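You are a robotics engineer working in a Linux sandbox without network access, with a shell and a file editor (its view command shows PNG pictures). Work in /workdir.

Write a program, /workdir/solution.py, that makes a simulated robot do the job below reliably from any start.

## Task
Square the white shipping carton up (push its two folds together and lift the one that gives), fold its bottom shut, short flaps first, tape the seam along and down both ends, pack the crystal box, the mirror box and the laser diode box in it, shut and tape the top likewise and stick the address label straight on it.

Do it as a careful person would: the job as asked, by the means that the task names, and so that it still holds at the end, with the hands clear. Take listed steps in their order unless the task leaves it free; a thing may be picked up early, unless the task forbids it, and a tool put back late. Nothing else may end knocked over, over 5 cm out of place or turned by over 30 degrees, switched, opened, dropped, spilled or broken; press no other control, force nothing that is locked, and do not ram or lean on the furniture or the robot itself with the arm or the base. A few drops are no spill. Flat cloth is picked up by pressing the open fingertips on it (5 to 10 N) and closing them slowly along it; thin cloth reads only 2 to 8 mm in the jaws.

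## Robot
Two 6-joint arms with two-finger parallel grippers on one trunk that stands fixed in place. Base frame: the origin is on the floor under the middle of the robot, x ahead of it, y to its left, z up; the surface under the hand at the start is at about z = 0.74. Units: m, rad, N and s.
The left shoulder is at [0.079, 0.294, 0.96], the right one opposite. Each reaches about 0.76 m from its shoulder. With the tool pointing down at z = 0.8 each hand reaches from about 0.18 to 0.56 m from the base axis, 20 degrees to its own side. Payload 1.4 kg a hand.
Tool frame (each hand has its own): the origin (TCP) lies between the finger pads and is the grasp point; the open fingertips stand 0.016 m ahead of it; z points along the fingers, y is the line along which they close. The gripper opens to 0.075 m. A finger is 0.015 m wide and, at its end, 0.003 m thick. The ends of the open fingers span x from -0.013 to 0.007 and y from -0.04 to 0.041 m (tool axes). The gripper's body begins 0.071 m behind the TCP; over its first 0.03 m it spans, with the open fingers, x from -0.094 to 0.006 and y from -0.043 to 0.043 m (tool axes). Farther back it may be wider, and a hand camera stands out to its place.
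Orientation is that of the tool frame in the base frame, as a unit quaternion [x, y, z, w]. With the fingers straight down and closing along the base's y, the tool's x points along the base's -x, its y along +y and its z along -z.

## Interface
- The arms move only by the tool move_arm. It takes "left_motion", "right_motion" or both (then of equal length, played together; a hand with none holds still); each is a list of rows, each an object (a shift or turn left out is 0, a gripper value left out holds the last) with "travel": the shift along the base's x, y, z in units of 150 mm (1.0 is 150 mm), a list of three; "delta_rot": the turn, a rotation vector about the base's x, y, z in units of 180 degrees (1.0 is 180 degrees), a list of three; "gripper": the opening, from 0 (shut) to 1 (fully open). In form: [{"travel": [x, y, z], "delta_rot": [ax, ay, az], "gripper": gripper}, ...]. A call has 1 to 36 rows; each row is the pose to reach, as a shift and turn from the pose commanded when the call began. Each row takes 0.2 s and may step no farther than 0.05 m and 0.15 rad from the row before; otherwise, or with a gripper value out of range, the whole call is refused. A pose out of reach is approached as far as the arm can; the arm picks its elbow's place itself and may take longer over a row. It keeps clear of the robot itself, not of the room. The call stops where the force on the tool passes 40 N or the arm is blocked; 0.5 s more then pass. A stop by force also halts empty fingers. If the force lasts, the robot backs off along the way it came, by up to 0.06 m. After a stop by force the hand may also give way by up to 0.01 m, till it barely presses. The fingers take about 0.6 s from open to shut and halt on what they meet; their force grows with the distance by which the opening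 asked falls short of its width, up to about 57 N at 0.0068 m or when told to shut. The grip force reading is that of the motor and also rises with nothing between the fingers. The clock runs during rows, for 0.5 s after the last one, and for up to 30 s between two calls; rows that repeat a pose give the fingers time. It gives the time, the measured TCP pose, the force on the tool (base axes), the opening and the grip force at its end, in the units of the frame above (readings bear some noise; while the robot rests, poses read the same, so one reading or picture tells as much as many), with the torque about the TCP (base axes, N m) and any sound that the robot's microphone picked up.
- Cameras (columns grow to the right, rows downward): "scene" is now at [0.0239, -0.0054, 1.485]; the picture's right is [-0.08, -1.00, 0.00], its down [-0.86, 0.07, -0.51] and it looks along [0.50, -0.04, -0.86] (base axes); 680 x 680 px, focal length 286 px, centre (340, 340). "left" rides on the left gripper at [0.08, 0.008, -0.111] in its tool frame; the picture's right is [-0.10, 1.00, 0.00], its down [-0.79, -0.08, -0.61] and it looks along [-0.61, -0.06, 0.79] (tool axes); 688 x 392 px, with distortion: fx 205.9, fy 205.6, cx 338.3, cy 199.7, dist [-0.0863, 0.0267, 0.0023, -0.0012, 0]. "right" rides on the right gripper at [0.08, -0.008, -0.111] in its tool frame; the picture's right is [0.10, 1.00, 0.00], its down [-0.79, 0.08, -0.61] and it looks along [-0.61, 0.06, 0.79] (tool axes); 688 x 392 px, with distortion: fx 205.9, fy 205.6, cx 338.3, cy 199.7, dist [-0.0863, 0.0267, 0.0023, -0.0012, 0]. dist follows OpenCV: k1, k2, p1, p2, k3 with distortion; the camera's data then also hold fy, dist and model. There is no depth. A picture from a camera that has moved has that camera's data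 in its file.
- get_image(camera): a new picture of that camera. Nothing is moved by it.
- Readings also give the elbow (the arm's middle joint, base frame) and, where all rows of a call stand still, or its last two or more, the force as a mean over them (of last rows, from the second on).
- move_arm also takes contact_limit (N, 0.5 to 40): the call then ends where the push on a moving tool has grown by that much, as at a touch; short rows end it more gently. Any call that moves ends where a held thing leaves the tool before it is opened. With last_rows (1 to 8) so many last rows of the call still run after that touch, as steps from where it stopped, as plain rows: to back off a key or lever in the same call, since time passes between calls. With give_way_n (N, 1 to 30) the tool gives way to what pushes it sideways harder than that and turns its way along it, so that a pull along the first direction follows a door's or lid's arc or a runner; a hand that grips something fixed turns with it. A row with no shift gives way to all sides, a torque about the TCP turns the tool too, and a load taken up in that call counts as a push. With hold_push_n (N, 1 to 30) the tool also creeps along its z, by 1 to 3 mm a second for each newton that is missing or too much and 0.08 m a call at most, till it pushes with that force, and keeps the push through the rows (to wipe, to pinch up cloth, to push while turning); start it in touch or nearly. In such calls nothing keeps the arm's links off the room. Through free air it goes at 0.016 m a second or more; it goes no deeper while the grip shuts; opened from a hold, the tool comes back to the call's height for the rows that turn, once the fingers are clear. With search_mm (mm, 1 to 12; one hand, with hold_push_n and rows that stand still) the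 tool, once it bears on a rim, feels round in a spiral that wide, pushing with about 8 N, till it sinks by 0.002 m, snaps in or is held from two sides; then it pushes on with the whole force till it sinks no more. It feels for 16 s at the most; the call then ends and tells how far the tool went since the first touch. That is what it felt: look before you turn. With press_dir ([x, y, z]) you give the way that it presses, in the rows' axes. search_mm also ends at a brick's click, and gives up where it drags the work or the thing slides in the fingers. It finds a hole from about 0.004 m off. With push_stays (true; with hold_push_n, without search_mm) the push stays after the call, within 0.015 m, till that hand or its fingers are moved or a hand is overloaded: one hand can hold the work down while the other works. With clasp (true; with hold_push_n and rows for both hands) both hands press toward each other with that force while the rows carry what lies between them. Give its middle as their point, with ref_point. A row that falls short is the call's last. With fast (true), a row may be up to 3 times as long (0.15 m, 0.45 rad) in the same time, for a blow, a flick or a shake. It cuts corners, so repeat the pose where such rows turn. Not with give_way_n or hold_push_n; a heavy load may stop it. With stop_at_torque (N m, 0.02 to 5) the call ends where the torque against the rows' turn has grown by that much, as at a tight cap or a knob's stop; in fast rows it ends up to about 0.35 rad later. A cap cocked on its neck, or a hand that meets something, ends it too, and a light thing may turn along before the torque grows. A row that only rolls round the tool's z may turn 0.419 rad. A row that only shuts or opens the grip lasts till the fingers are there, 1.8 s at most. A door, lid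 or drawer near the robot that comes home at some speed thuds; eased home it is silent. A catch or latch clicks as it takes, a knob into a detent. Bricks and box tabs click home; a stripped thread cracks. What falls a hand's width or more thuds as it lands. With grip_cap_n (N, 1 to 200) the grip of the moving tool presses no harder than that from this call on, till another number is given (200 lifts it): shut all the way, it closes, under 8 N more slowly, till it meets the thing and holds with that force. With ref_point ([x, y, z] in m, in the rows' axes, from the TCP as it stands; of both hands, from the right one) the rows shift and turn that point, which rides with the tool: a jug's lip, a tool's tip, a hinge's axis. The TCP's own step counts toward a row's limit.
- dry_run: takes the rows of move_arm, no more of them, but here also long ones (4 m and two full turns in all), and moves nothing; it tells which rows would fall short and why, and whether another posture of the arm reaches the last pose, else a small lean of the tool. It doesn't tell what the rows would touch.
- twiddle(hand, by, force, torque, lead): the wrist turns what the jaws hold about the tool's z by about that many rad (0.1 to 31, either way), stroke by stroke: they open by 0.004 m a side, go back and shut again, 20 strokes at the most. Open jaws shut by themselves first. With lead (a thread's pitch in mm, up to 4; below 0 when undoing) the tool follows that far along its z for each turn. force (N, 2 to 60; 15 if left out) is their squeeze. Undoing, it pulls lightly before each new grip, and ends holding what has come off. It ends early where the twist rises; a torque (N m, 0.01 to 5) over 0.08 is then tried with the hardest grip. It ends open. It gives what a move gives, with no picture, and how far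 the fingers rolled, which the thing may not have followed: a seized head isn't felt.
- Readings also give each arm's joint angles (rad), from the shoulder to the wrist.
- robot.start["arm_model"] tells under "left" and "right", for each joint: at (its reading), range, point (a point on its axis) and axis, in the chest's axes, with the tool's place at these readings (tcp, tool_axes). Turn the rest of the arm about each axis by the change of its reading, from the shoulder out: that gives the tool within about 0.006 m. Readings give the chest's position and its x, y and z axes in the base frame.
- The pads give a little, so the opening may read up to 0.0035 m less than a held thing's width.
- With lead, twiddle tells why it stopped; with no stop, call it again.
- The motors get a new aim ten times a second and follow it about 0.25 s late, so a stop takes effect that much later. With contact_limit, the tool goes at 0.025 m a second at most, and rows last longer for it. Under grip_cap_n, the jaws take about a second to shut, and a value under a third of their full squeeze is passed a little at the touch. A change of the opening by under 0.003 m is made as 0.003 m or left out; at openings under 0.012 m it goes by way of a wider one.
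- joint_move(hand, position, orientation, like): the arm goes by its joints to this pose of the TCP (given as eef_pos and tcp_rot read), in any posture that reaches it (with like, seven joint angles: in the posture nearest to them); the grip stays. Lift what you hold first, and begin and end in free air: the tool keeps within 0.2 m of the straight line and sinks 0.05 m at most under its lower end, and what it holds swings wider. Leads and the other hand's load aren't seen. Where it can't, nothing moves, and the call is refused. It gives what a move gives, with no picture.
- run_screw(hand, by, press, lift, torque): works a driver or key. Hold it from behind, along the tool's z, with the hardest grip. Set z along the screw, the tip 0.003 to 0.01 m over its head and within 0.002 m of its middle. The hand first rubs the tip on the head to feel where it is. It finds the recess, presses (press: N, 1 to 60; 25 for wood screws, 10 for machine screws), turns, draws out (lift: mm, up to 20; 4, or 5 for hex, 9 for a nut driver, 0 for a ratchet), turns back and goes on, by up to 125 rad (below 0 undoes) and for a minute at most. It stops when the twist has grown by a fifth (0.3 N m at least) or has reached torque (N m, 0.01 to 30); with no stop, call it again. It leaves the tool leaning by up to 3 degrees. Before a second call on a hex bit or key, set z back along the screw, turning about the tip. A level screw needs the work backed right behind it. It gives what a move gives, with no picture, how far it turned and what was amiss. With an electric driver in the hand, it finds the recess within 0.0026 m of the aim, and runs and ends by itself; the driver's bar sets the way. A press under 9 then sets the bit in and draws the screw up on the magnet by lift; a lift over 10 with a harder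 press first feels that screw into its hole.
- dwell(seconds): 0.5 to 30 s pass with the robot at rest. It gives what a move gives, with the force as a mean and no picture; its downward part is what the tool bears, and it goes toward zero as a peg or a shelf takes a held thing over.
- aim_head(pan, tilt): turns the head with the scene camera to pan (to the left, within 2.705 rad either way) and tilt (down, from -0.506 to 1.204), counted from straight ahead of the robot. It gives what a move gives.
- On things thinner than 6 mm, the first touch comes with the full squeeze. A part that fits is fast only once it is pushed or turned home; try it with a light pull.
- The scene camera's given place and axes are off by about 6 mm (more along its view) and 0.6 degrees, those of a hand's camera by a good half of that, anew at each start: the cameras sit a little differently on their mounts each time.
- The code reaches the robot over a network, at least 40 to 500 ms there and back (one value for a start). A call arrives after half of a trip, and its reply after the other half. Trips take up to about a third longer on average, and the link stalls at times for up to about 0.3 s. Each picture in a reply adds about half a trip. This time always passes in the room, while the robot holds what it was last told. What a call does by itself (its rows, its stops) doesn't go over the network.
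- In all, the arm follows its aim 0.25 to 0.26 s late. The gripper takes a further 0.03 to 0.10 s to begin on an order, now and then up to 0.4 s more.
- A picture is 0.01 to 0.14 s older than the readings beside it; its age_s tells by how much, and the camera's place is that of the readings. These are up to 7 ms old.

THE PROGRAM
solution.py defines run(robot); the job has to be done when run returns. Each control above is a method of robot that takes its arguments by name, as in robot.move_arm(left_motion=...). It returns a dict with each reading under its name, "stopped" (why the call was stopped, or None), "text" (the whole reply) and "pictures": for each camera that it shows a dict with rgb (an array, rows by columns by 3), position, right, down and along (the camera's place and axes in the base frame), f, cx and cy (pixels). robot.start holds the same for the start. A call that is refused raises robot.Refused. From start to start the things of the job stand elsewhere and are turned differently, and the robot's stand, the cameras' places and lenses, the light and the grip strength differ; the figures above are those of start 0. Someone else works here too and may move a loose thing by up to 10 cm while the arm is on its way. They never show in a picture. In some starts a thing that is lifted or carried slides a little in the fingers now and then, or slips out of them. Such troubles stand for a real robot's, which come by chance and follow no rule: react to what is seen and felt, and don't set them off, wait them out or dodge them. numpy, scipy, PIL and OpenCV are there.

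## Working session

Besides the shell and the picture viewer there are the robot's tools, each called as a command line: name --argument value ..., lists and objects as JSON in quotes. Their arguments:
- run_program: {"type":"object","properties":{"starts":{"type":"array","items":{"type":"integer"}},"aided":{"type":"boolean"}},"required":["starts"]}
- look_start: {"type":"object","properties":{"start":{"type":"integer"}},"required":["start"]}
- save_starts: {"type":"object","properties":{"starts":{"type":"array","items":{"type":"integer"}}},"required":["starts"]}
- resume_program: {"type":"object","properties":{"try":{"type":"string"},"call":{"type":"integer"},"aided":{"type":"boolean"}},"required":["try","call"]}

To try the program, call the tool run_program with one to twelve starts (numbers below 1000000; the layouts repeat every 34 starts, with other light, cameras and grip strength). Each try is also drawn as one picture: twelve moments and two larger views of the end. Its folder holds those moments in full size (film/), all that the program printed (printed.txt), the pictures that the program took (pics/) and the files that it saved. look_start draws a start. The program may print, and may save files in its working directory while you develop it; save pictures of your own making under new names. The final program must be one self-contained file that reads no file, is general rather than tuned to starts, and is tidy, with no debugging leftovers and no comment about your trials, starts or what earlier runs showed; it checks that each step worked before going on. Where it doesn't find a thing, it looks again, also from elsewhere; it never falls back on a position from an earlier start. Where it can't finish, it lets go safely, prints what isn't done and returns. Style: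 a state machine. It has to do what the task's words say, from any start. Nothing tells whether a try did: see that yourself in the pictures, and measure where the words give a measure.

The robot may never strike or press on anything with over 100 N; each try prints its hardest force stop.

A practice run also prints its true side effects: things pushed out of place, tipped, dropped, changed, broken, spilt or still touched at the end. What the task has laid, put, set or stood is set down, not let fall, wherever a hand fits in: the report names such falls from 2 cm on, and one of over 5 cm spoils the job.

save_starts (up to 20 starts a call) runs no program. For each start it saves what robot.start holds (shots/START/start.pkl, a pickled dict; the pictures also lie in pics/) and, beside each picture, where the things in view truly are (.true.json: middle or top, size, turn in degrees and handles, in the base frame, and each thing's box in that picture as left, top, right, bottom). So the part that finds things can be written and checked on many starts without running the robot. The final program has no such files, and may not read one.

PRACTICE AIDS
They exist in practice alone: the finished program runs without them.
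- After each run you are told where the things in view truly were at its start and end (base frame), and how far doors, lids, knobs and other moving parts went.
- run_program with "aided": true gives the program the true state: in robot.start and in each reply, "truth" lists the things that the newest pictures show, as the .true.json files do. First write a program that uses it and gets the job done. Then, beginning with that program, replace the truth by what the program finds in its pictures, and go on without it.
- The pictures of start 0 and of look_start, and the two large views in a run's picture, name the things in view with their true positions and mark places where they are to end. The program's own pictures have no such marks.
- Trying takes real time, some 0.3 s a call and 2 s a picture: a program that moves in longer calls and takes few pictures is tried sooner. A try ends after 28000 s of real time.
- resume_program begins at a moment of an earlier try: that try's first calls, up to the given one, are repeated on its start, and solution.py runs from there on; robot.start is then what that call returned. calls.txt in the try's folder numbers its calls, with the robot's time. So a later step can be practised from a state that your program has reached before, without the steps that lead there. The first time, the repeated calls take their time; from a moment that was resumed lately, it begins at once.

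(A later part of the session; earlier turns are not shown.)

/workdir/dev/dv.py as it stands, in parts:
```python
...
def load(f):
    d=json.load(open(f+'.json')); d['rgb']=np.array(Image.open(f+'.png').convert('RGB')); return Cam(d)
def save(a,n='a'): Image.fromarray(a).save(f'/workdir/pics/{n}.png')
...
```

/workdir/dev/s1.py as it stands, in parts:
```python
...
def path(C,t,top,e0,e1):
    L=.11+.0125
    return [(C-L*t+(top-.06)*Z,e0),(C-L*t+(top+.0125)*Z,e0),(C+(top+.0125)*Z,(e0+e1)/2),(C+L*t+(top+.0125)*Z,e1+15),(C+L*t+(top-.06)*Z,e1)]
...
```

```bash
cd /workdir; cat dev/gun.py dev/tp.py dev/e20.py dev/mk.sh dev/mkr.sh; cat dev/sheet.py dev/zl.py; python3 tab.py
```

```text
ROLLER=np.array([.2345,-.0325,0])
GX=.006
def gunR(t,e):
    x=-(np.cos(np.radians(e))*t+np.sin(np.radians(e))*Z); z=np.cross(Z,t)
    return np.column_stack([x,np.cross(z,x),z])
TG=np.diag([1.,-1,-1])
def tool(roller,t,e):
    G=gunR(t,e); return roller-G@(ROLLER-[GX,0,-.004]),G@TG,None
def setup(b):
    b.look('scene'); t=b.truth['carton']; M=rot(Z,t['yaw']+90); C=np.array(t['centre'])+M@[.0765,0,0]; C[2]=.919; T=M[:,1]
    def G(y,z,e,fz=0,fy=0,x=0,v=.008,w=.05,**k):
        P=C+M@[x,y,z]; p,R,_=tool(P,T,e); Gm=gunR(T,e)
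        pc,Rc=preload('right',p,R,[(P,fz*Z+fy*T),(P+Gm@[-.11,.04,0],-4.0*Z)])
        if not b.go('right',pc,Rc,v=v,w=w,tag=f'{y},{z},{e}',**k) and not b.r['stopped']: raise SystemExit
        p1,R1=b.pose('right'); print(y,z,e,fz,fy,np.round(M.T@(p1+R1@TG.T@(ROLLER-[GX,0,-.004])-C)*1e3),np.round(np.degrees(M.T@rotvec(R1@R.T))),b.force('right'),b.r.get('heard',''),trs(b)[:24])
    return M,C,T,G
def run(robot):
    b=Bot(robot); b.verbose=False
    b.move(left=[([.35,.0,1.0],),([.40,.2,.98],ori(-15,50))])
    b.look('left'); t=b.truth['address label']
    c=np.array(t['centre']); a=t['yaw']+90; d=rot(Z,a)[:,0]; R=ori(a,70,90)
    b.move(left=[(c-.1*d+.1*Z,ori(a,55,90),.04),(c-.08*d+.01*Z,R)]); b.look('left')
    b.track(left=[(c-.07*d+.007*Z,R,.04),(c-.05*d+.003*Z,R,.04)],again=1); b.look('left')
    b.go('left',None,None,0,hold=3,grip_cap_n=20); b.look('left'); print(b.gap('left'),b.r.get('heard'))
    p=b.cmd['left'][0]
    for k in (.02,.05):
        b.go('left',p-k*d+k*.6*Z,ori(a,66,90),v=.008); b.look('left'); print(b.truth['address label'],b.r.get('heard'),b.force('left'))
    b.go('left',p-.05*d+.2*Z); b.look('left'); b.look('scene');  print(b.truth['address label'])
#!/bin/bash
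# usage: mk.sh files...   -> concatenates into solution.py
cd /workdir/dev; cat "$@" > /workdir/solution.py; python3 -m py_compile /workdir/solution.py
#!/bin/bash
# usage: mkr.sh run call files...  -> solution.py with the commanded pose of that moment
cd /workdir/dev; r=$1; c=$2; shift 2
python3 - "$r" "$c" > /tmp/res.py <<'P'
import sys,glob
d=glob.glob('/workdir/runs/'+sys.argv[1]+'*')[0]
t=[float(l.split()[1]) for l in open(d+'/calls.txt') if l.split()[0]==sys.argv[2]][0]
L=[eval(l)[:2] for l in open(d+'/cmds.txt')]
print('RESUME =',[l for l in L if l[0]<=t+.01][-1:])
P
cat /tmp/res.py "$@" > /workdir/solution.py; python3 -m py_compile /workdir/solution.py
import sys,glob,os
from PIL import Image, ImageDraw
# sheet.py run pattern lastN [cols] [crop] [scale]
runs=sorted(glob.glob('/workdir/runs/*'),key=lambda d:int(os.path.basename(d).split('_')[0]))
run=runs[-1] if sys.argv[1]=='last' else [r for r in runs if os.path.basename(r).startswith(sys.argv[1])][-1]
fs=[]
for p in sys.argv[2].split(','): fs+=glob.glob(run+'/pics/*'+p+'.png')
fs=sorted(set(fs),key=lambda f:int(os.path.basename(f).split('_')[0]))
a=sys.argv[3]; fs=fs[-int(a):] if ':' not in a else eval('fs['+a+']')
cols=int(sys.argv[4]) if len(sys.argv)>4 else 3
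crop=eval(sys.argv[5]) if len(sys.argv)>5 and sys.argv[5]!='-' else (180,180,560,450)
sc=float(sys.argv[6]) if len(sys.argv)>6 else 1
w,h=int((crop[2]-crop[0])*sc),int((crop[3]-crop[1])*sc)
W=Image.new('RGB',(w*cols,h*((len(fs)+cols-1)//cols)))
for i,f in enumerate(fs):
    im=Image.open(f)
    if 'scene' in f: im=im.crop(crop)
    else: im=im.rotate(180); cw=min(688,int(392*w/h)); im=im.crop((344-cw//2,0,344+cw//2,392))
    im=im.resize((w,h),Image.LANCZOS); ImageDraw.Draw(im).text((3,3),os.path.basename(f)[:-4],fill=(255,0,255)); W.paste(im,((i%cols)*w,(i//cols)*h))
W.save('/workdir/pics/a.png'); print(run,len(fs),W.size)
import sys,glob,os
from PIL import Image, ImageDraw
# zl.py cam crop scale cols [run] [slice]: zoom on hand pictures, turned upright
runs=sorted(glob.glob('/workdir/runs/*'),key=lambda d:int(os.path.basename(d).split('_')[0]))
run=runs[-1] if len(sys.argv)<6 or sys.argv[5]=='last' else [r for r in runs if os.path.basename(r).startswith(sys.argv[5])][-1]
fs=sorted(glob.glob(run+f'/pics/*_{sys.argv[1]}.png'),key=lambda f:int(os.path.basename(f).split('_')[0]))
if len(sys.argv)>6: fs=eval('fs['+sys.argv[6]+']')
c=eval(sys.argv[2]); s=float(sys.argv[3]); n=int(sys.argv[4]); w,h=int((c[2]-c[0])*s),int((c[3]-c[1])*s)
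W=Image.new('RGB',(w*n,h*((len(fs)+n-1)//n)))
for i,f in enumerate(fs):
    im=Image.open(f); im=im if 'scene' in f else im.rotate(180)
    im=im.crop(c).resize((w,h),Image.LANCZOS); ImageDraw.Draw(im).text((3,3),os.path.basename(f)[:-4],fill=(255,0,255)); W.paste(im,((i%n)*w,(i//n)*h))
W.save('/workdir/pics/a.png'); print(run,len(fs),W.size)
 0 |crystal 0.47 0.18 37 |label f 0.61 0.14 -89 |laser d 0.33 0.14 22 |mirror  0.45 0.09 26 |shippin 0.44 -0.12 -103
 1 |crystal 0.32 0.25 158 |label f 0.61 0.10 -108 |laser d 0.31 0.02 83 |mirror  0.47 0.15 129 |tape gu 0.47 -0.45 19 |shippin 0.48 -0.11 -76
 2 |crystal 0.49 0.11 2 |label f 0.59 -0.12 -139 |laser d 0.35 -0.09 -66 |leaflet 0.45 -0.64 -136 |mirror  0.48 -0.05 -175
 3 |crystal 0.42 0.20 -83 |laser d 0.47 0.29 -76 |mirror  0.51 0.11 -53
 4 |crystal 0.37 0.12 -167 |label f 0.55 0.13 -103 |laser d 0.46 0.25 -8 |mirror  0.28 -0.00 -119
 5 |crystal 0.31 0.12 116 |label f 0.53 0.17 -90 |laser d 0.38 0.33 46 |mirror  0.42 0.13 -150 |shippin 0.41 -0.04 -90
 6 |crystal 0.38 0.24 105 |label f 0.60 0.16 -103 |laser d 0.31 0.13 -134 |mirror  0.39 0.12 -168 |shippin 0.49 -0.07 -97
 7 |crystal 0.40 0.22 116 |label f 0.63 0.11 -88 |laser d 0.51 0.28 -29 |mirror  0.42 0.33 -42 |tape gu 0.48 -0.47 33 |shippin 0.38 -0.10 -75
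 8 |crystal 0.42 0.29 -51 |label f 0.58 0.12 -83 |laser d 0.36 0.19 -13 |mirror  0.34 0.07 -61 |shippin 0.45 -0.09 -88
 9 |crystal 0.35 0.26 -124 |label f 0.47 0.23 -89 |laser d 0.26 0.19 9 |leaflet 0.70 -0.01 -98 |mirror  0.54 0.34 -179 |shippin 0.32 0.01 -84
10 |crystal 0.46 0.28 -68 |label f 0.61 0.18 -65 |laser d 0.36 0.20 -74 |mirror  0.45 0.17 85 |shippin 0.45 -0.04 -84
11 |crystal 0.37 0.24 -42 |label f 0.68 0.13 -120 |laser d 0.40 0.08 -15 |mirror  0.53 0.13 144 |tape gu 0.50 -0.46 24 |shippin 0.45 -0.10 -61
12 |crystal 0.44 0.26 11 |label f 0.60 0.15 -72 |laser d 0.44 0.13 172 |mirror  0.35 0.08 -89 |tape gu 0.47 -0.48 24
13 |crystal 0.40 0.21 -114 |label f 0.62 0.12 -111 |laser d 0.34 0.06 -13 |mirror  0.48 0.13 23
14 |crystal 0.29 0.22 78 |label f 0.56 0.15 -97 |laser d 0.23 0.04 -24 |mirror  0.38 0.07 -153 |tape gu 0.42 -0.45 5 |shippin 0.35 -0.10 -78
15 |crystal 0.38 0.18 -33 |label f 0.44 0.32 -95 |laser d 0.23 0.19 171 |mirror  0.25 0.40 21 |tape gu 0.34 -0.36 -10 |shippin 0.31 -0.03 -68
16 |crystal 0.36 -0.05 149 |label f 0.62 0.17 -90 |laser d 0.44 0.24 61 |mirror  0.46 0.10 -125
17 |crystal 0.45 0.23 172 |label f 0.65 0.21 -103 |laser d 0.37 0.33 4 |mirror  0.36 0.20 110 |shippin 0.45 0.01 -61
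18 |crystal 0.50 0.32 172 |label f 0.53 0.16 -91 |laser d 0.35 0.20 -171 |mirror  0.41 0.10 162 |shippin 0.45 -0.11 16
19 |crystal 0.38 0.08 -38 |label f 0.65 0.10 -90 |laser d 0.48 0.21 -70 |mirror  0.51 0.04 -86 |tape gu 0.54 -0.45 17
20 |crystal 0.32 0.21 171 |label f 0.60 0.12 -105 |laser d 0.46 0.20 42 |mirror  0.37 0.12 -10 |shippin 0.41 -0.11 -88
21 |crystal 0.46 0.38 -109 |label f 0.47 0.21 -92 |laser d 0.24 0.26 -59 |leaflet 0.68 -0.01 -92 |mirror  0.35 0.24 -78 |shippin 0.34 -0.02 -62
22 |crystal 0.34 0.06 5 |label f 0.57 0.24 -89 |laser d 0.40 0.18 -122 |mirror  0.47 0.06 162
23 |crystal 0.35 0.32 160 |label f 0.56 0.26 -91 |laser d 0.28 0.20 -55 |leaflet 0.68 -0.06 -87 |mirror  0.44 0.24 -12 |shippin 0.40 -0.00 -113
24 |crystal 0.34 0.31 72 |label f 0.52 0.17 -76 |laser d 0.23 0.18 152 |mirror  0.39 0.20 -175 |shippin 0.32 0.00 -69
25 |crystal 0.40 0.15 -160 |label f 0.71 0.10 -83 |laser d 0.50 0.27 18 |mirror  0.55 0.17 -31
26 |crystal 0.47 0.25 133 |label f 0.61 0.08 -111 |laser d 0.33 0.06 -135 |mirror  0.31 0.16 -72 |tape gu 0.51 -0.51 -13 |shippin 0.43 -0.15 -80
27 |crystal 0.45 0.30 -175 |label f 0.61 0.12 -94 |laser d 0.40 0.11 3 |mirror  0.32 0.20 174
28 |crystal 0.42 0.22 -127 |label f 0.70 0.12 -98 |laser d 0.42 0.09 -60 |mirror  0.56 0.13 83
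29 |crystal 0.40 0.27 -15 |label f 0.63 0.08 -97 |laser d 0.39 0.07 -96 |mirror  0.52 0.24 -128 |tape gu 0.46 -0.41 -9 |shippin 0.39 -0.16 -10
30 |crystal 0.41 0.22 -165 |label f 0.63 0.09 -103 |laser d 0.43 0.10 -30 |mirror  0.33 0.18 -108 |tape gu 0.45 -0.48 4 |shippin 0.46 -0.09 -83
31 |crystal 0.36 0.35 121 |label f 0.45 0.21 -77 |laser d 0.27 0.23 53 |mirror  0.58 0.30 22 |tape gu 0.39 -0.36 5 |shippin 0.37 -0.02 -74
32 |crystal 0.41 0.09 -82 |label f 0.59 0.13 -126 |laser d 0.32 0.11 7 |mirror  0.45 0.20 65
33 |crystal 0.47 -0.04 -64 |laser d 0.55 0.16 34 |leaflet 0.54 -0.51 -135 |mirror  0.41 0.02 141 |tape gu 0.17 -0.48 -16
address label {(0.076, 0.114, 0.0)}
crystal box {(0.04, 0.085, 0.035)}
label feeder {(0.12, 0.118, 0.075)}
laser diode box {(0.045, 0.065, 0.03)}
mirror box {(0.05, 0.05, 0.035)}
white shipping carton {(0.22, 0.101, 0.004)}
white shipping carton inside {(0.208, 0.138)}
red tape gun {(0.307, 0.125, 0.058)}
leaflet {(0.42, 0.193, 0.265)}
```

```bash
cd /workdir; sed -n '/^def run/,$p' runs/008_start20/solution.py; echo ------; sed -n '/^def trs/,$p' runs/010*/solution.py | tail -n +10; echo -----; cat dev/e6.py; echo ----; cat dev/e8.py; echo ----; cat dev/e12.py; echo; echo ----; sed -n '/^def tr(/,$p' runs/033*/solution.py; echo ----; sed -n '/^def tr(/,$p' runs/034*/solution.py; echo ---; cat dev/e13.py; echo ---; cat dev/e14.py
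```

```text
def run(robot):
    b=Bot(robot)
    b.move(left=[([.27,.33,.98],ori(0,10),0)],right=[([.27,-.4,.98],ori(-30,10))])
    b.look('scene'); t=b.truth['carton']; C=np.array(t['centre']); C[2]=.74; yaw=t['yaw']+90
    M=rot(Z,yaw); u=-M[:,1]  # u: to the right
    LF=C-.11*u; RF=C+.26*u; H=C+.11*u
    RL=M@rot([1,0,0],-35)@DOWN; RR=ori(yaw-90,0)
    tipL=lambda p: p-RL@[0,0,.016]
    tipR=lambda p: p-RR@[.007,0,.016]
    b.move(left=[(tipL(LF-.025*u+.08*Z),RL)],right=[(tipR(RF+.02*u+.12*Z),RR)])
    b.move(left=[(tipL(LF-.025*u-.002*Z),RL)],right=[(tipR(RF+.02*u-.002*Z),RR)],v=.015); b.look('left'); b.look('right'); b.look('scene')
    b.move(left=[(tipL(LF+.002*u-.002*Z),RL)],right=[(tipR(RF-.012*u-.002*Z),RR)],v=.005); tr(b)
    for a in (5,10,20,35,50,70,90):
        b.go('right',tipR(H+.15*(np.cos(np.radians(a))*u+np.sin(np.radians(a))*Z)-.015*u-(.002+a*.0002)*Z),v=.006); tr(b)
        if a in (10,35,90): b.look('scene')
    b.go('right',b.cmd['right'][0]+.06*u,v=.006); tr(b); b.look('scene')
    b.r=robot.dwell(seconds=5); tr(b)
------
-----
def run(robot):
    b=Bot(robot)
    b.move(left=[(b.cmd['left'][0]+[0,.03,.03],),(b.cmd['left'][0]+[0,.05,.1],),([.3,.3,.98],ori(0,10))],right=[(b.cmd['right'][0]+[0,0,.03],),(b.cmd['right'][0]+[0,0,.15],),([.3,-.3,1.0],ori(0,30,0))])
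    b.look('scene'); tr(b); t=b.truth['carton']; C=np.array(t['centre']); C[2]=.74; yaw=t['yaw']+90; M=rot(Z,yaw)
    hinge=C+M@[-.05,0,.154]; y=C[1]
    R=ori(yaw,60,-90)
    b.move(right=[(hinge+M@[-.11,0,.03],R,.06),(hinge+M@[-.06,0,.0],)],v=.02)
    b.go('right',hinge-R[:,2]*.052,R,0.,v=.008,hold=3); tr(b)
    b.move(right=[([.33,y,.97],ori(0,40,-90)),([.37,y,1.025],ori(0,15,-90))],v=.015,w=.06); tr(b)
    b.go('right',[.44,y,1.0],ori(0,14,-90),v=.01,w=.06); tr(b)
    b.go('right',[.465,y,.965],ori(0,12,-90),v=.006,w=.06); tr(b)
    b.go('right',None,None,.04,hold=3); tr(b)
    b.move(right=[([.465,y,1.03],ori(0,22,-90)),([.40,-.3,1.05],ori(0,30,0),0)],v=.02); tr(b); b.look('scene')
    t=b.truth['carton']; M=rot(Z,t['yaw']+90); C=np.array(t['centre'])+M@[.075,0,0]; C[2]=.916; print(C)
    def fl(a,r=.055,off=.0):
        o={}
        for h,s in SIDE.items():
            R=M@ori(-90*s,25); a_=np.radians(a)
            tip=C+M@[0,s*(.108-r*np.sin(a_)+off*np.cos(a_)),r*np.cos(a_)+off*np.sin(a_)]
            o[h]=(tip-R[:,2]*.016,R,0)
        return o
    def play(L,**k): b.move(**{h:[x[h] for x in L] for h in HANDS},**k); tr(b)
    play([fl(0,.1,.05),fl(0,.055,.04)]); b.look('scene')
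    play([fl(a) for a in (0,15,30,45)],v=.008); b.look('scene')
    play([fl(a) for a in (60,75,90)],v=.008)
    play([fl(a) for a in (75,60,45,30)],v=.008)
    play([fl(a) for a in (45,60,75,90,105,120,135,150)],v=.008); b.look('scene')
    play([fl(a) for a in (120,90,60)],v=.008); b.look('scene')
----
def run(robot):
    b=Bot(robot); b.verbose=False
    def loc():
        b.look('scene')
        t=b.truth['carton']; M=rot(Z,t['yaw']+90); C=np.array(t['centre'])+M@[.076,0,0]; C[2]=.916; print(C); return C,M
    def st(tag):
        print(tag,*[f"{h[0]} lag{np.round(b.lag[h][0]*1e3).astype(int).tolist()} F{b.force(h).tolist()}" for h in b.lag]); tr(b)
    C,M=loc()
    def fl(h,a,r=.058,off=.0):
        s=SIDE[h]; a_=np.radians(a)
        return at(C+M@[0,s*(.111-r*np.sin(a_)+off*np.cos(a_)),r*np.cos(a_)+off*np.sin(a_)],M@ori(-90*s,30),[0,0,.016],0)
    def back(h,d):
        s=SIDE[h]; return at(C+M@[0,s*(.113+d),-.015],M@ori(-90*s,45),[-.01,0,.016],.06)
    for h,o in (('right','left'),('left','right')):
        s=SIDE[o]
        b.move(**{h:[fl(h,0,off=.04)],o:[at(C+M@[0,s*.15,.06],M@ori(-90*s,35),[0,0,.016],None),back(o,.025)]},tag='near')
        b.track(**{h:[fl(h,0,off=.02)]+[fl(h,a) for a in (0,15,30,45,60,75,90)],o:[back(o,.01),back(o,0)]},tag='fold')
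        b.move(**{h:[(b.pose(h)[0]+.06*Z,)],o:[back(o,.03)]},v=.02,tag='up')
        b.move(**{o:[fl(o,0,off=.04)]})
        C,M=loc()
    def strad(h,x,z,th,g,fing=-1):
        s=SIDE[h]; R=M@rot([0,1,0],-th)@ori(-90*s,25)
        return at(C+M@[.077+x,s*.07,z+.003],R,[.004,fing*s*(g/2+.002),.016],g)
    both=lambda L:{h:[strad(h,*a) for a in L] for h in HANDS}
    b.move(**{h:[(strad(h,-.055,.09,10,.075)[0]+M@[0,SIDE[h]*.06,-.01],strad(h,-.055,.09,10,.075)[1],0.),strad(h,-.055,.085,10,.075)] for h in HANDS}); b.look('scene')
    D=-.018
    b.track(**both([(-.055,z,10,.075) for z in (.04,.01,D,D)]),tag='down')
    b.track(**both([(-.055,D,th,.075) for th in (28,45)]),keep=True,tag='pitch')
    b.track(**both([(-.055,D,45,g) for g in (.066,.057,.048,.044)]),keep=True,tag='close'); b.look('scene')
    b.track(**both([(-.035,.028,45,.044,1),(-.042,.02,32,.05,1),(-.047,.008,20,.055,1),(-.048,-.004,10,.055,1),(-.048,-.008,10,.055,1)]),keep=True,tag='flat'); b.look('scene')
    b.move(**both([(-.035,.05,10,.07,1),(-.035,.09,15,.07,1)]),v=.015); tr(b); b.look('scene')
----
def run(robot):
    b=Bot(robot); b.verbose=False
    def loc():
        b.look('scene')
        t=b.truth['carton']; M=rot(Z,t['yaw']+90); C=np.array(t['centre'])+M@[.0765,0,0]; C[2]=.915; return C,M
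    C,M=loc()
    def K(x,y,z,tilt=47,d=6):
        return at(C+M@[x,y,z],M@ori(90+d,tilt,180),[-.0535,0,-.0275],0)
    def A(x,y,z,th=0,g=0,f=0,tilt=35):
        return at(C+M@[x,y,z],M@rot([0,1,0],-th)@ori(-90,tilt),[.003,f*g/2,.016],g)
    print([np.round(np.degrees(joints('right',*K(-.03,y,z)[:2]))) for y,z in ((-.05,.1),(0,0))])
    b.move(left=[A(0,.11,.09)],right=[([.36,-.18,1.04],ori(75,45,0),0),([.36,-.16,1.04],ori(80,47,90),0),K(-.03,-.05,.11)]); b.look('scene')
    b.track(left=[A(0,.07,z) for z in (.04,.01,-.01,-.01)],right=[K(-.03,-.03,z) for z in (.08,.06,.04,.02)],tag='down')
    b.track(right=[K(-.03,-.02,.005),K(-.03,0,.003),K(-.03,0,-.003)],keep=True,tag='keel'); b.look('scene')
    b.move(left=[A(0,.1,.06),A(0,.12,.11),A(.11,.06,.11),A(.11,.05,.06)])
    def F(be,r=.06):
        return A(.078-r*np.sin(np.radians(be)),.05,r*np.cos(np.radians(be))+.003)
    b.track(left=[A(.095,.05,.06)]+[F(be) for be in (0,15,30,45,60,75,90,95)],tag='far'); b.look('scene')

----
def tr(b, more=()): print('   T:', trs(b, more))
def run(robot):
    b=Bot(robot); b.verbose=False
    def loc():
        b.look('scene')
        t=b.truth['carton']; M=rot(Z,t['yaw']+90); C=np.array(t['centre'])+M@[.0765,0,0]; C[2]=.915; return C,M
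    C,M=loc()
    def A(x,y,z,th=0,g=0,f=0,tilt=35):
        return at(C+M@[x,y,z],M@rot([0,1,0],-th)@ori(-90,tilt),[.003,f*g/2,.016],g)
    def P(s,be,g,r=.045,y=.07,dz=0):
        return A(s*(.0765-r*np.sin(np.radians(be))),y,r*np.cos(np.radians(be))+.002+dz,s*be,g,tilt=65)
    b.move(left=[A(0,.1,.05),A(0,.15,.06,tilt=50),P(1,0,.05,.06,.15)],tag='out')
    b.track(left=[P(1,0,.05,.055,.12),P(1,0,.05),P(1,0,.05)],tag='in')
    b.move(left=[(None,None,0)],hold=5,grip_cap_n=20,tag='pinch'); b.look('scene')
    b.track(left=[P(1,be,None or 0,dz=-.003) for be in (12,24,36,48,58,66)],keep=True,limit=.035,tag='bend'); b.look('scene')
    p,R=b.pose('right'); b.move(right=[(p+[-.005,-.03,.05],),(p+[-.005,-.12,.1],)],v=.02,tag='keelout')
    b.track(left=[P(1,be,0) for be in (52,42,38)],keep=True,tag='back')
    b.move(left=[P(1,38,.03)],hold=3,tag='open')
    b.move(left=[P(1,38,.03,.06,.15)],v=.015,tag='out'); C,M=loc()
    b.move(left=[P(-1,0,.05,.06,.15)],tag='out')
    b.track(left=[P(-1,0,.05,.055,.12),P(-1,0,.05),P(-1,0,.05)],tag='in')
    b.move(left=[(None,None,0)],hold=5,tag='pinch')
    b.track(left=[P(-1,be,0,dz=-.003) for be in (12,24,36,48,58,66)],keep=True,limit=.035,tag='bend'); b.look('scene')
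----
def tr(b, more=()): print('   T:', trs(b, more))
def run(robot):
    b=Bot(robot); b.verbose=False
    def loc():
        b.look('scene')
        t=b.truth['carton']; M=rot(Z,t['yaw']+90); C=np.array(t['centre'])+M@[.0765,0,0]; C[2]=.915; return C,M
    C,M=loc()
    def A(x,y,z,th=0,g=0,f=0,tilt=35):
        return at(C+M@[x,y,z],M@rot([0,1,0],-th)@ori(-90,tilt),[.003,f*g/2,.016],g)
    def P(s,be,g,r=.045,y=.075,dz=0):
        return A(s*(.0765-r*np.sin(np.radians(be))),y,r*np.cos(np.radians(be))+.002+dz,s*be,g,tilt=80)
    b.move(left=[P(-1,0,.05,.055,.15)],tag='out')
    b.track(left=[P(-1,0,.05,.05,.12),P(-1,0,.05),P(-1,0,.05)],tag='in')
    b.move(left=[(None,None,0)],hold=5,tag='pinch')
    b.track(left=[P(-1,be,0,dz=-.001) for be in (15,30,45,58,66,52,38)],keep=True,limit=.03,tag='bend')
    b.move(left=[P(-1,36,.03)],hold=3,tag='open')
    b.move(left=[P(-1,36,.03,.05,.15)],v=.015,tag='out'); C,M=loc()
    b.move(left=[A(0,.1,.11,0,.075,tilt=50),A(0,.02,.1,0,.075,tilt=30)],right=[([.36,-.2,1.04],ori(80,47,90),0),([.33,-.25,1.04],ori(40,30,0),0)])
    b.track(left=[A(0,.02,z,0,.075,tilt=30) for z in (.08,.06,.05)]+[A(0,.02,z,0,g,tilt=30) for z,g in ((.04,.065),(.03,.055),(.02,.045),(.01,.04),(0,.04),(0,.04))],tag='press'); b.look('scene')
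---
def run(robot):
    b=Bot(robot); b.verbose=False
    def loc():
        b.look('scene')
        t=b.truth['carton']; M=rot(Z,t['yaw']+90); C=np.array(t['centre'])+M@[.0765,0,0]; C[2]=.915; return C,M
    C,M=loc()
    def A(h,x,y,z,th=0,g=0,f=0,tilt=45):
        return at(C+M@[x,y,z],M@rot([0,1,0],-th)@ori(-90*SIDE[h],tilt),[.003,f*g/2,.016],g)
    def F(h,be,r=.058,off=0):
        s=SIDE[h]; a=np.radians(be)
        return A(h,s*(.078-r*np.sin(a)+off*np.cos(a)),s*.025,r*np.cos(a)+.004+off*np.sin(a))
    b.move(left=[A('left',0,.15,.1,tilt=60),A('left',.07,.05,.11),F('left',25,off=.025)],right=[([.36,-.2,1.04],ori(80,47,90),0),([.33,-.17,1.05],ori(75,45,0),0),F('right',25,off=.03)])
    b.track(**{h:[F(h,25,off=.015)]+[F(h,be) for be in (30,45,60,72,84,92,94)] for h in HANDS},limit=.035,tag='press'); b.look('scene')
    b.track(left=[A('left',.02,.025,.0,8,.04,1),A('left',.02,.025,-.002,0,.04,1),A('left',.02,.025,-.004,-4,.04,1)],keep=True,limit=.045,tag='span')
    p,R=b.pose('right'); b.move(right=[(p+[0,-.02,.04],),(p+[0,-.12,.08],)]); b.look('scene')
---
def run(robot):
    b=Bot(robot); b.verbose=False
    def loc():
        b.look('scene')
        t=b.truth['carton']; M=rot(Z,t['yaw']+90); C=np.array(t['centre'])+M@[.0765,0,0]; C[2]=.915; return C,M
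    def A(h,x,y,z,th=0,g=0,f=0,tilt=45):
        return at(C+M@[x,y,z],M@rot([0,1,0],-th)@ori(-90*SIDE[h],tilt),[.003,f*g/2,.016],g)
    b.r=robot.dwell(seconds=10); C,M=loc()
    b.move(left=[A('left',.03,.03,.06),A('left',0,.08,.08,0,.06)],right=[A('right',-.03,-.03,.06),([.35,-.25,1.0],ori(40,30))],v=.02,tag='up')
    b.move(right=[([.35,-.42,.93],ori(0,0),.075)]); tr(b)
    y=-3; H=np.array([.559,-.506,.769])-rot(Z,y)@[.0938,.0174,0]
    P=H+rot(Z,y)@[GX,0,-.004]
    b.go("right",P+[0,0,.08],ori(y,18),.05); b.go('right',P,v=.015); b.go('right',None,None,0,hold=3,grip_cap_n=200)
    Q=np.array([.42,-.42,P[2]])
    b.move(right=[(P+.06*Z,),(Q+.06*Z,ori(-110,18)),(Q+.003*Z,)],v=.02); b.go('right',None,None,.05,hold=3); b.look('right')
    b.go('right',Q+.08*Z); b.look('right'); b.look('scene')
    t=b.truth.get('red tape gun',{'handles':[Q-rot(Z,-110)@[GX,0,-.004]],'yaw':-110}); H=np.array(t['handles'][0]); y=t['yaw']; print(t)
    P=H+rot(Z,y)@[GX,0,-.004]
    b.move(right=[(P+.08*Z,ori(-20,0)),(P+.08*Z,ori(y+180,0))]); b.go('right',P,v=.015); b.go('right',None,None,0,hold=3)
    C,M=loc(); T=M[:,1]
    b.move(right=[(P+.15*Z,),([.46,-.45,1.03],ori(40,40)),tool(C-.2*T-.05*Z,T,105)])
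    b.track(left=[A('left',0,.075,z,0,g) for z,g in ((.06,.06),(.04,.06),(.025,.055),(.01,.045),(0,.04),(0,.04))],right=[tool(C-.16*T-.05*Z,T,105)],limit=.06,tag='press'); b.look('scene'); print(b.truth.get('red tape gun')); b.look('right')
```

View /workdir/start0/pics/000_scene.png

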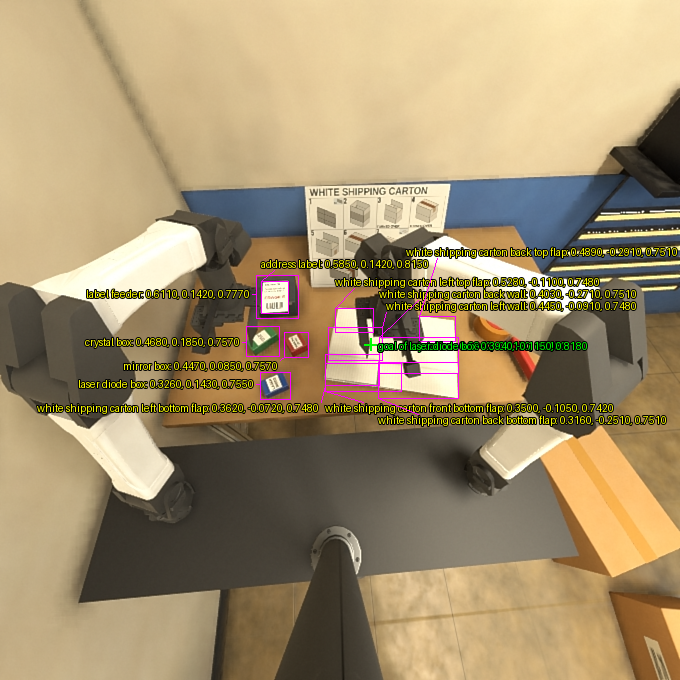

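```bash
cd /workdir; for r in 017 018 019 020 021 022; do echo == $r; grep 'T:' runs/${r}_*/printed.txt | cut -c1-110 | tail -14; done; ls runs | tr '\n' ' '
```

```text
== 017
   T: C[0.406, -0.104, 0.742] y-92.0 t0 rib=-0 bab=0 baw=91 bat=-1 leb=0 frb=1 lew=89 let=1
   T: C[0.409, -0.1, 0.746] y-93.0 t4 bab=-21 baw=93 rib=-0 leb=0 frb=1 lew=87 bat=-1 let=1
   T: C[0.269, -0.094, 0.855] y-89.0 t65 bab=-9 baw=94 rib=-0 leb=0 frb=1 lew=86 bat=-1 let=1
   T: C[0.303, -0.093, 0.865] y-89.0 t81 bab=3 baw=95 rib=-0 leb=0 frb=1 lew=85 bat=-1 let=1
   T: C[0.323, -0.093, 0.866] y-89.0 t90 bab=12 baw=96 rib=-0 leb=0 frb=1 lew=84 bat=0 let=1
   T: C[0.313, -0.092, 0.866] y-89.0 t90 bab=1 baw=96 rib=-0 leb=0 frb=1 lew=84 bat=0 let=1
   T: C[0.313, -0.092, 0.866] y-89.0 t90 rib=-0 bab=1 frb=1 baw=96 leb=0 lew=84 bat=0 let=1
   T: C[0.313, -0.092, 0.866] y-89.0 t90 rib=-0 leb=0 lew=84 riw=84 bab=1 frb=1 let=1 baw=96 rit=1 frt=1
   T: C[0.313, -0.089, 0.866] y-91.0 t90 leb=24 rib=35 lew=85 riw=85 bab=-0 frb=1 baw=95 let=1 rit=1 frt=1
   T: C[0.312, -0.138, 0.866] y-88.0 t90 leb=23 rib=76 lew=87 bab=-2 frb=0 baw=93 let=1 rit=1 bat=1 frt=1
   T: C[0.312, -0.17, 0.866] y-86.0 t90 leb=10 frb=0 bab=-2 rib=41 lew=87 baw=93 let=1 bat=1 frt=1 rit=1
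   T: C[0.312, -0.197, 0.866] y-87.0 t90 lew=87 baw=93 leb=10 frb=0 bab=-2 let=1 rib=41 bat=1 frt=1 rit=1
   T: C[0.312, -0.165, 0.89] y-87.0 t89 lew=87 frb=0 leb=6 bab=-2 baw=93 let=1 rib=41 riw=87 frt=1 bat=1 rit=1
== 018
   T: C[0.315, -0.108, 0.866] y-87.0 t90 lew=88 rib=59 leb=8 frb=1 bab=1 riw=88 let=1 baw=92 rit=1 frt=1
   T: C[0.315, -0.108, 0.866] y-87.0 t90 lew=88 rib=43 leb=8 frb=1 bab=1 let=1 riw=88 baw=92 frt=1 bat=0
   T: C[0.315, -0.108, 0.866] y-87.0 t90 rib=82 lew=88 leb=8 frb=1 riw=88 bab=1 let=1 baw=92 rit=1 frt=1
   T: C[0.315, -0.109, 0.866] y-87.0 t90 lew=88 rib=53 leb=8 frb=1 bab=1 let=1 riw=88 baw=92 frt=1 bat=0
   T: C[0.315, -0.109, 0.866] y-87.0 t90 lew=88 rib=100 leb=8 frb=1 riw=88 bab=1 baw=92 let=1 rit=1 frt=1
   T: C[0.316, -0.112, 0.866] y-86.0 t90 lew=89 rib=61 leb=6 frb=1 bab=1 let=1 riw=89 baw=91 frt=1 bat=0
   T: C[0.316, -0.112, 0.866] y-86.0 t90 lew=89 rib=114 leb=6 riw=89 frb=1 baw=91 bab=1 let=1 rit=1 frt=0
   T: C[0.316, -0.114, 0.866] y-86.0 t90 lew=88 rib=66 leb=5 frb=1 bab=1 let=1 baw=92 frt=0 bat=0
   T: C[0.317, -0.118, 0.866] y-86.0 t90 rib=128 lew=88 leb=2 baw=92 frb=1 bab=1 let=1 frt=0 bat=0
   T: C[0.317, -0.119, 0.866] y-86.0 t90 lew=88 rib=67 leb=2 frb=1 bab=1 let=1 baw=92 frt=0 bat=0
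   T: C[0.319, -0.159, 0.866] y-87.0 t90 rib=68 lew=88 leb=1 baw=92 frb=1 bab=1 frt=0 let=1 bat=0
   T: C[0.319, -0.158, 0.866] y-87.0 t90 frb=1 lew=88 bab=1 leb=0 rib=67 baw=92 let=1 frt=0 bat=0
   T: C[0.321, -0.181, 0.866] y-86.0 t90 rib=62 baw=92 lew=88 leb=0 frb=1 bab=1 frt=0 bat=0 let=1
   T: C[0.321, -0.162, 0.866] y-87.0 t90 frb=1 lew=88 bab=1 leb=-0 rib=62 baw=92 let=1 frt=0 bat=0
== 019
   T: C[0.321, -0.162, 0.866] y-87.0 t90 leb=-0 riw=88 rib=62 lew=88 rit=1 baw=92 bab=1 frb=1 let=1 bat=0
   T: C[0.318, -0.17, 0.866] y-84.0 t90 riw=86 leb=24 rib=62 lew=86 rit=1 bab=-2 let=1 baw=94 frb=1 bat=2
   T: C[0.299, -0.165, 0.866] y-75.0 t90 riw=86 rib=62 leb=11 rit=1 baw=94 bab=-3 frb=0 lew=86 bat=1 frt=-0
   T: C[0.299, -0.165, 0.866] y-75.0 t90 leb=11 rib=62 riw=86 lew=86 frb=0 bab=-3 rit=1 baw=94 let=1 frt=-0
   T: C[0.306, -0.167, 0.866] y-74.0 t90 frb=1 frt=-0 rib=62 lew=86 leb=11 riw=86 let=1 baw=94 bab=-2 rit=1
   T: C[0.306, -0.167, 0.866] y-74.0 t90 frb=1 bab=-2 frt=-0 lew=86 rib=62 leb=11 baw=94 riw=86 let=1 rit=1
   T: C[0.301, -0.17, 0.866] y-73.0 t90 bab=3 frb=3 frt=1 rib=62 baw=90 lew=90 leb=11 riw=90 let=1 rit=1
   T: C[0.3, -0.17, 0.866] y-72.0 t90 bab=2 frb=3 frt=2 rib=62 baw=90 lew=90 leb=11 riw=90 let=1 rit=1
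   T: C[0.299, -0.171, 0.866] y-72.0 t90 bab=2 frb=3 frt=2 rib=62 baw=90 lew=90 leb=11 riw=90 let=1 rit=1
   T: C[0.299, -0.171, 0.866] y-72.0 t90 bab=2 frb=3 frt=2 rib=62 baw=90 lew=90 leb=11 riw=90 let=1 rit=1
   T: C[0.299, -0.171, 0.866] y-72.0 t90 bab=2 frb=3 frt=2 baw=90 rib=62 lew=90 leb=11 riw=90 let=1 rit=1
   T: C[0.324, -0.167, 0.858] y-72.0 t69 bab=2 frb=3 baw=89 rib=62 leb=11 frt=0 lew=91 riw=91 bat=-1 let=1
== 020
   T: C[0.314, -0.111, 0.866] y-88.0 t90 rib=104 lew=88 leb=1 riw=88 baw=92 frb=1 bab=1 let=1 rit=1 frt=0
   T: C[0.311, -0.121, 0.866] y-88.0 t90 rib=54 lew=88 leb=1 bab=1 frb=1 let=1 riw=88 baw=92 rit=1 frt=0
   T: C[0.316, -0.052, 0.866] y-87.0 t90 riw=87 leb=81 baw=93 rib=55 frb=-1 rit=1 lew=87 frt=-0 bab=-1 bat=0
   T: C[0.313, -0.047, 0.866] y-89.0 t90 leb=53 frb=-1 riw=87 bab=-1 rib=55 lew=87 baw=93 rit=1 let=1 frt=-0
   T: C[0.314, -0.047, 0.866] y-89.0 t90 rib=89 leb=90 bab=-1 baw=93 riw=87 lew=87 frb=-1 rit=1 bat=1 let=1
   T: C[0.306, -0.047, 0.866] y-90.0 t90 rib=87 leb=82 bab=7 riw=88 lew=88 baw=92 frb=-1 rit=1 let=1 bat=-0
   T: C[0.286, -0.046, 0.866] y-91.0 t90 bab=8 leb=67 rib=74 baw=91 riw=89 lew=89 frb=-1 bat=-6 rit=1 let=1
   T: C[0.252, -0.05, 0.866] y-88.0 t90 bab=-4 rib=94 leb=99 baw=92 riw=88 lew=88 frb=-1 bat=-7 rit=1 let=1
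   T: C[0.249, -0.05, 0.866] y-89.0 t90 bab=-2 leb=57 rib=56 baw=92 lew=88 riw=88 frb=-1 let=1 bat=-1 rit=1
== 021
   T: C[0.215, -0.087, 0.862] y-81 t89 w87 bab=-3 leb=66 rib=65 bat=-8
== 022
002_start1 004_start1 005_start1 006_start1 007_start1 008_start20 009_start20 010_start20 011_start20 012_start20 013_start20 014_start20 015_start20 016_start20 017_start20 018_start20 019_start20 020_start20 021_start20 022_start20 023_start20 024_start20 025_start20 026_start20 027_start20 028_start20 029_start20 030_start20 031_start20 032_start20 033_start20 034_start20 035_start20 036_start20 037_start20 038_start20 039_start20 040_start20 041_start20 042_start20 043_start20 044_start20 045_start20 046_start20 047_start20 048_start20 049_start20 050_start20 051_start20 052_start20 053_start20 
```

```bash
cd /workdir; python3 - <<'P'
from PIL import Image
import pickle,numpy as np
W=Image.new('RGB',(6*300,6*200))
for i in range(34):
    s=pickle.load(open(f'shots/{i}/start.pkl','rb'))
    im=Image.fromarray(np.asarray(s['pictures']['scene']['rgb']).astype('uint8')).crop((115,160,565,460)).resize((300,200),Image.LANCZOS)
    W.paste(im,((i%6)*300,(i//6)*200))
W.save('pics/a.png')
print(s.keys()); print({k:v for k,v in s['pictures']['scene'].items() if k!='rgb'})
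P
```

```text
dict_keys(['stopped', 'text', 'time_s', 'left_eef_pos', 'left_tcp_rot', 'left_wrist_force', 'left_moment', 'left_finger_gap', 'left_grip_force', 'left_joint angles', 'left_elbow', 'right_eef_pos', 'right_tcp_rot', 'right_wrist_force', 'right_moment', 'right_finger_gap', 'right_grip_force', 'right_joint angles', 'right_elbow', 'chest position', 'chest axes', 'head pan, tilt', 'pictures', 'arm_model'])
{'position': array([ 0.0227, -0.0161,  1.4855]), 'right': array([-0.2274, -0.9738,  0.    ]), 'down': array([-0.8366,  0.1954, -0.5117]), 'along': array([ 0.4983, -0.1164, -0.8592]), 'f': 317.9, 'cx': 340.0, 'cy': 340.0, 'age_s': 0.016}
```

View /workdir/pics/a.png

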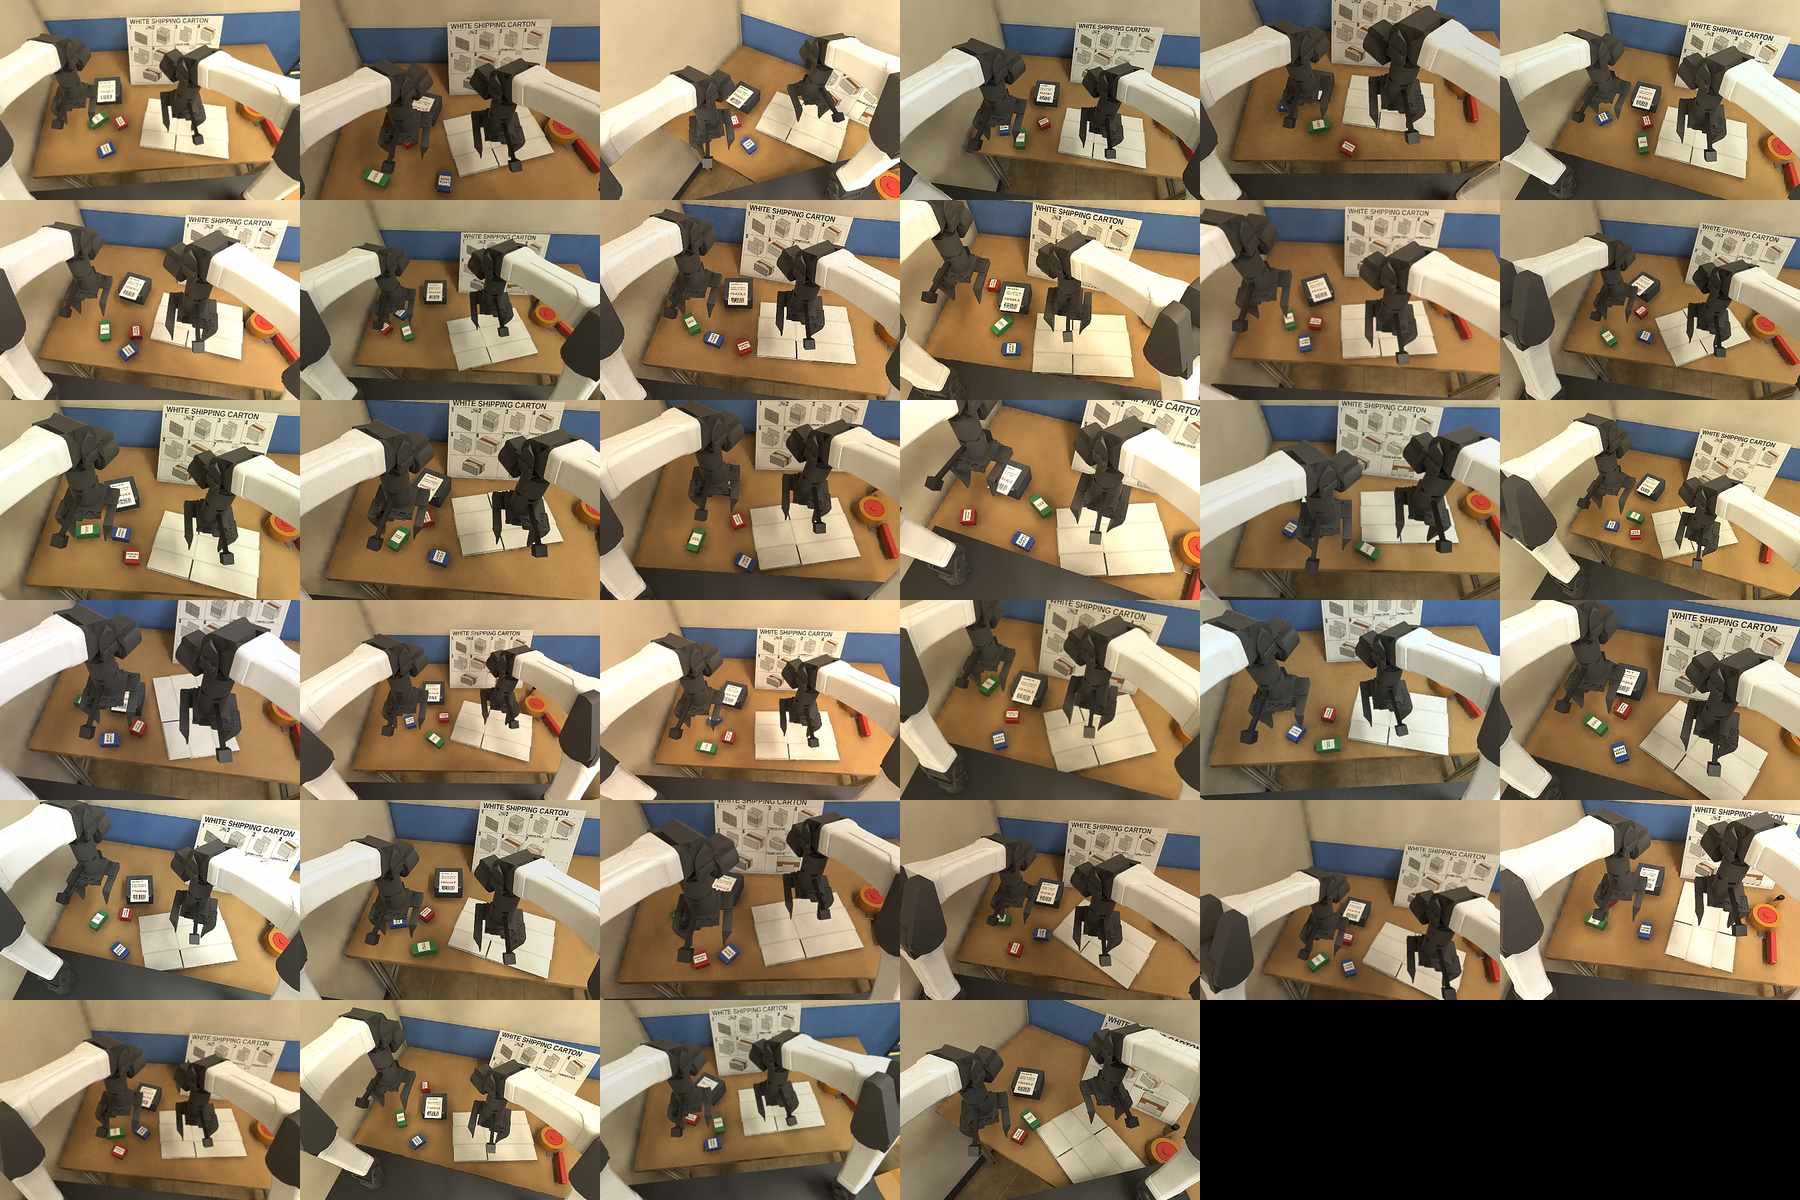

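```bash
cd /workdir; python3 - <<'P'
from PIL import Image, ImageDraw
import glob,os
def last(r,c,i=-1):
    return sorted(glob.glob(f'runs/{r}_*/pics/*_{c}.png'),key=lambda f:int(os.path.basename(f).split('_')[0]))[i]
fs=[last('010','scene'),last('017','scene',1),last('034','scene',1),last('036','scene'),last('043','scene'),last('046','scene')]
W=Image.new('RGB',(1500,1150))
for i,f in enumerate(fs):
    W.paste(Image.open(f).crop((240,180,540,420)).resize((500,400),Image.LANCZOS),((i%3)*500,(i//3)*400))
for i,f in enumerate([last('043','left'),last('044','left')] if glob.glob('runs/044_*/pics/*_left.png') else [last('043','left')]):
    W.paste(Image.open(f).rotate(180).resize((614,350)),(i*620,800))
W.save('pics/a.png')
P
cat runs/043*/printed.txt | cut -c1-150 | tail -22; sed -n '/^def run/,$p' runs/043*/solution.py
```

```text
-0.16 0.06 100 0 0 [   8. -159.   68.] [ 0. -2.  1.] [-0.8 -1.  -5.6]  C[0.326, -0.074, 0.866] 
-0.095 0.06 90 0 0 [  8. -91.  66.] [ 1. -2.  0.] [-0.3 -1.4 -3.2]  C[0.326, -0.074, 0.866] 
-0.095 0.029 90 3 0 [ -1. -94.  28.] [-0.  1.  0.] [0.  0.1 0.1]  C[0.327, -0.074, 0.866] 
-0.095 0.029 90 5 0 [ -2. -96.  27.] [-0.  1.  0.] [1.1 1.3 1.2] rip C[0.327, -0.074, 0.866] 
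-0.085 0.029 90 5 -1 [ -5. -76.  27.] [1. 1. 1.] [-0.1 -2.1 -0.8] rip C[0.327, -0.074, 0.866] 
-0.07 0.029 90 5 -2 [ -8. -42.  28.] [4. 1. 3.] [ 0.3 -1.7  0.8] rip C[0.327, -0.074, 0.866] 
-0.07 0.029 90 7 -2 [ -9. -43.  26.] [4. 2. 3.] [-0.1  0.1  2.9]  C[0.327, -0.074, 0.866] 
-0.05 0.029 90 7 -3 [-13. -11.  27.] [5. 2. 5.] [ 0.5 -2.3  0.5] rip C[0.327, -0.074, 0.866] 
-0.02 0.029 90 7 -3 [-11.  22.  27.] [6. 2. 5.] [ 2.  -2.   3.3] rip C[0.327, -0.074, 0.866] 
-0.0 0.029 105 7 -3 [-17.  30.  27.] [3. 3. 4.] [1.4 0.7 1.2]  C[0.326, -0.074, 0.866] 
-0.0 0.029 115 7 -3 [-21.  26.  26.] [3. 3. 5.] [1.1 2.1 4.2]  C[0.325, -0.074, 0.866] 
-0.0 0.029 125 7 -3 [-24.  22.  24.] [2. 3. 5.] [-0.6  0.4  3.4]  C[0.325, -0.074, 0.866] 
-0.0 0.029 135 7 -3 [-25.  17.  27.] [-2.  0.  7.] [-1.5  1.5  5.7]  C[0.328, -0.074, 0.866] 
-0.0 0.07 120 0 0 [ 6.  6. 84.] [ 2. -2.  1.] [-0.8 -0.7 -5.7]  C[0.326, -0.074, 0.866] 
def run(robot):
    b=Bot(robot); b.verbose=False; M,C,T,G=setup(b)
    G(-.16,.06,100); G(-.095,.06,90);  G(-.095,.029,90,3); G(-.095,.029,90,5); G(-.085,.029,90,5,-1); b.look('left'); G(-.07,.029,90,5,-2); b.look('left'); G(-.07,.029,90,7,-2);
    G(-.05,.029,90,7,-3); b.look('left'); G(-.02,.029,90,7,-3);  b.look('left'); b.look('scene'); G(-.0,.029,105,7,-3); G(-.0,.029,115,7,-3); G(-.0,.029,125,7,-3); G(-.0,.029,135,7,-3);  b.look('left'); G(-.0,.07,120); b.look('left'); b.look('scene')
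```

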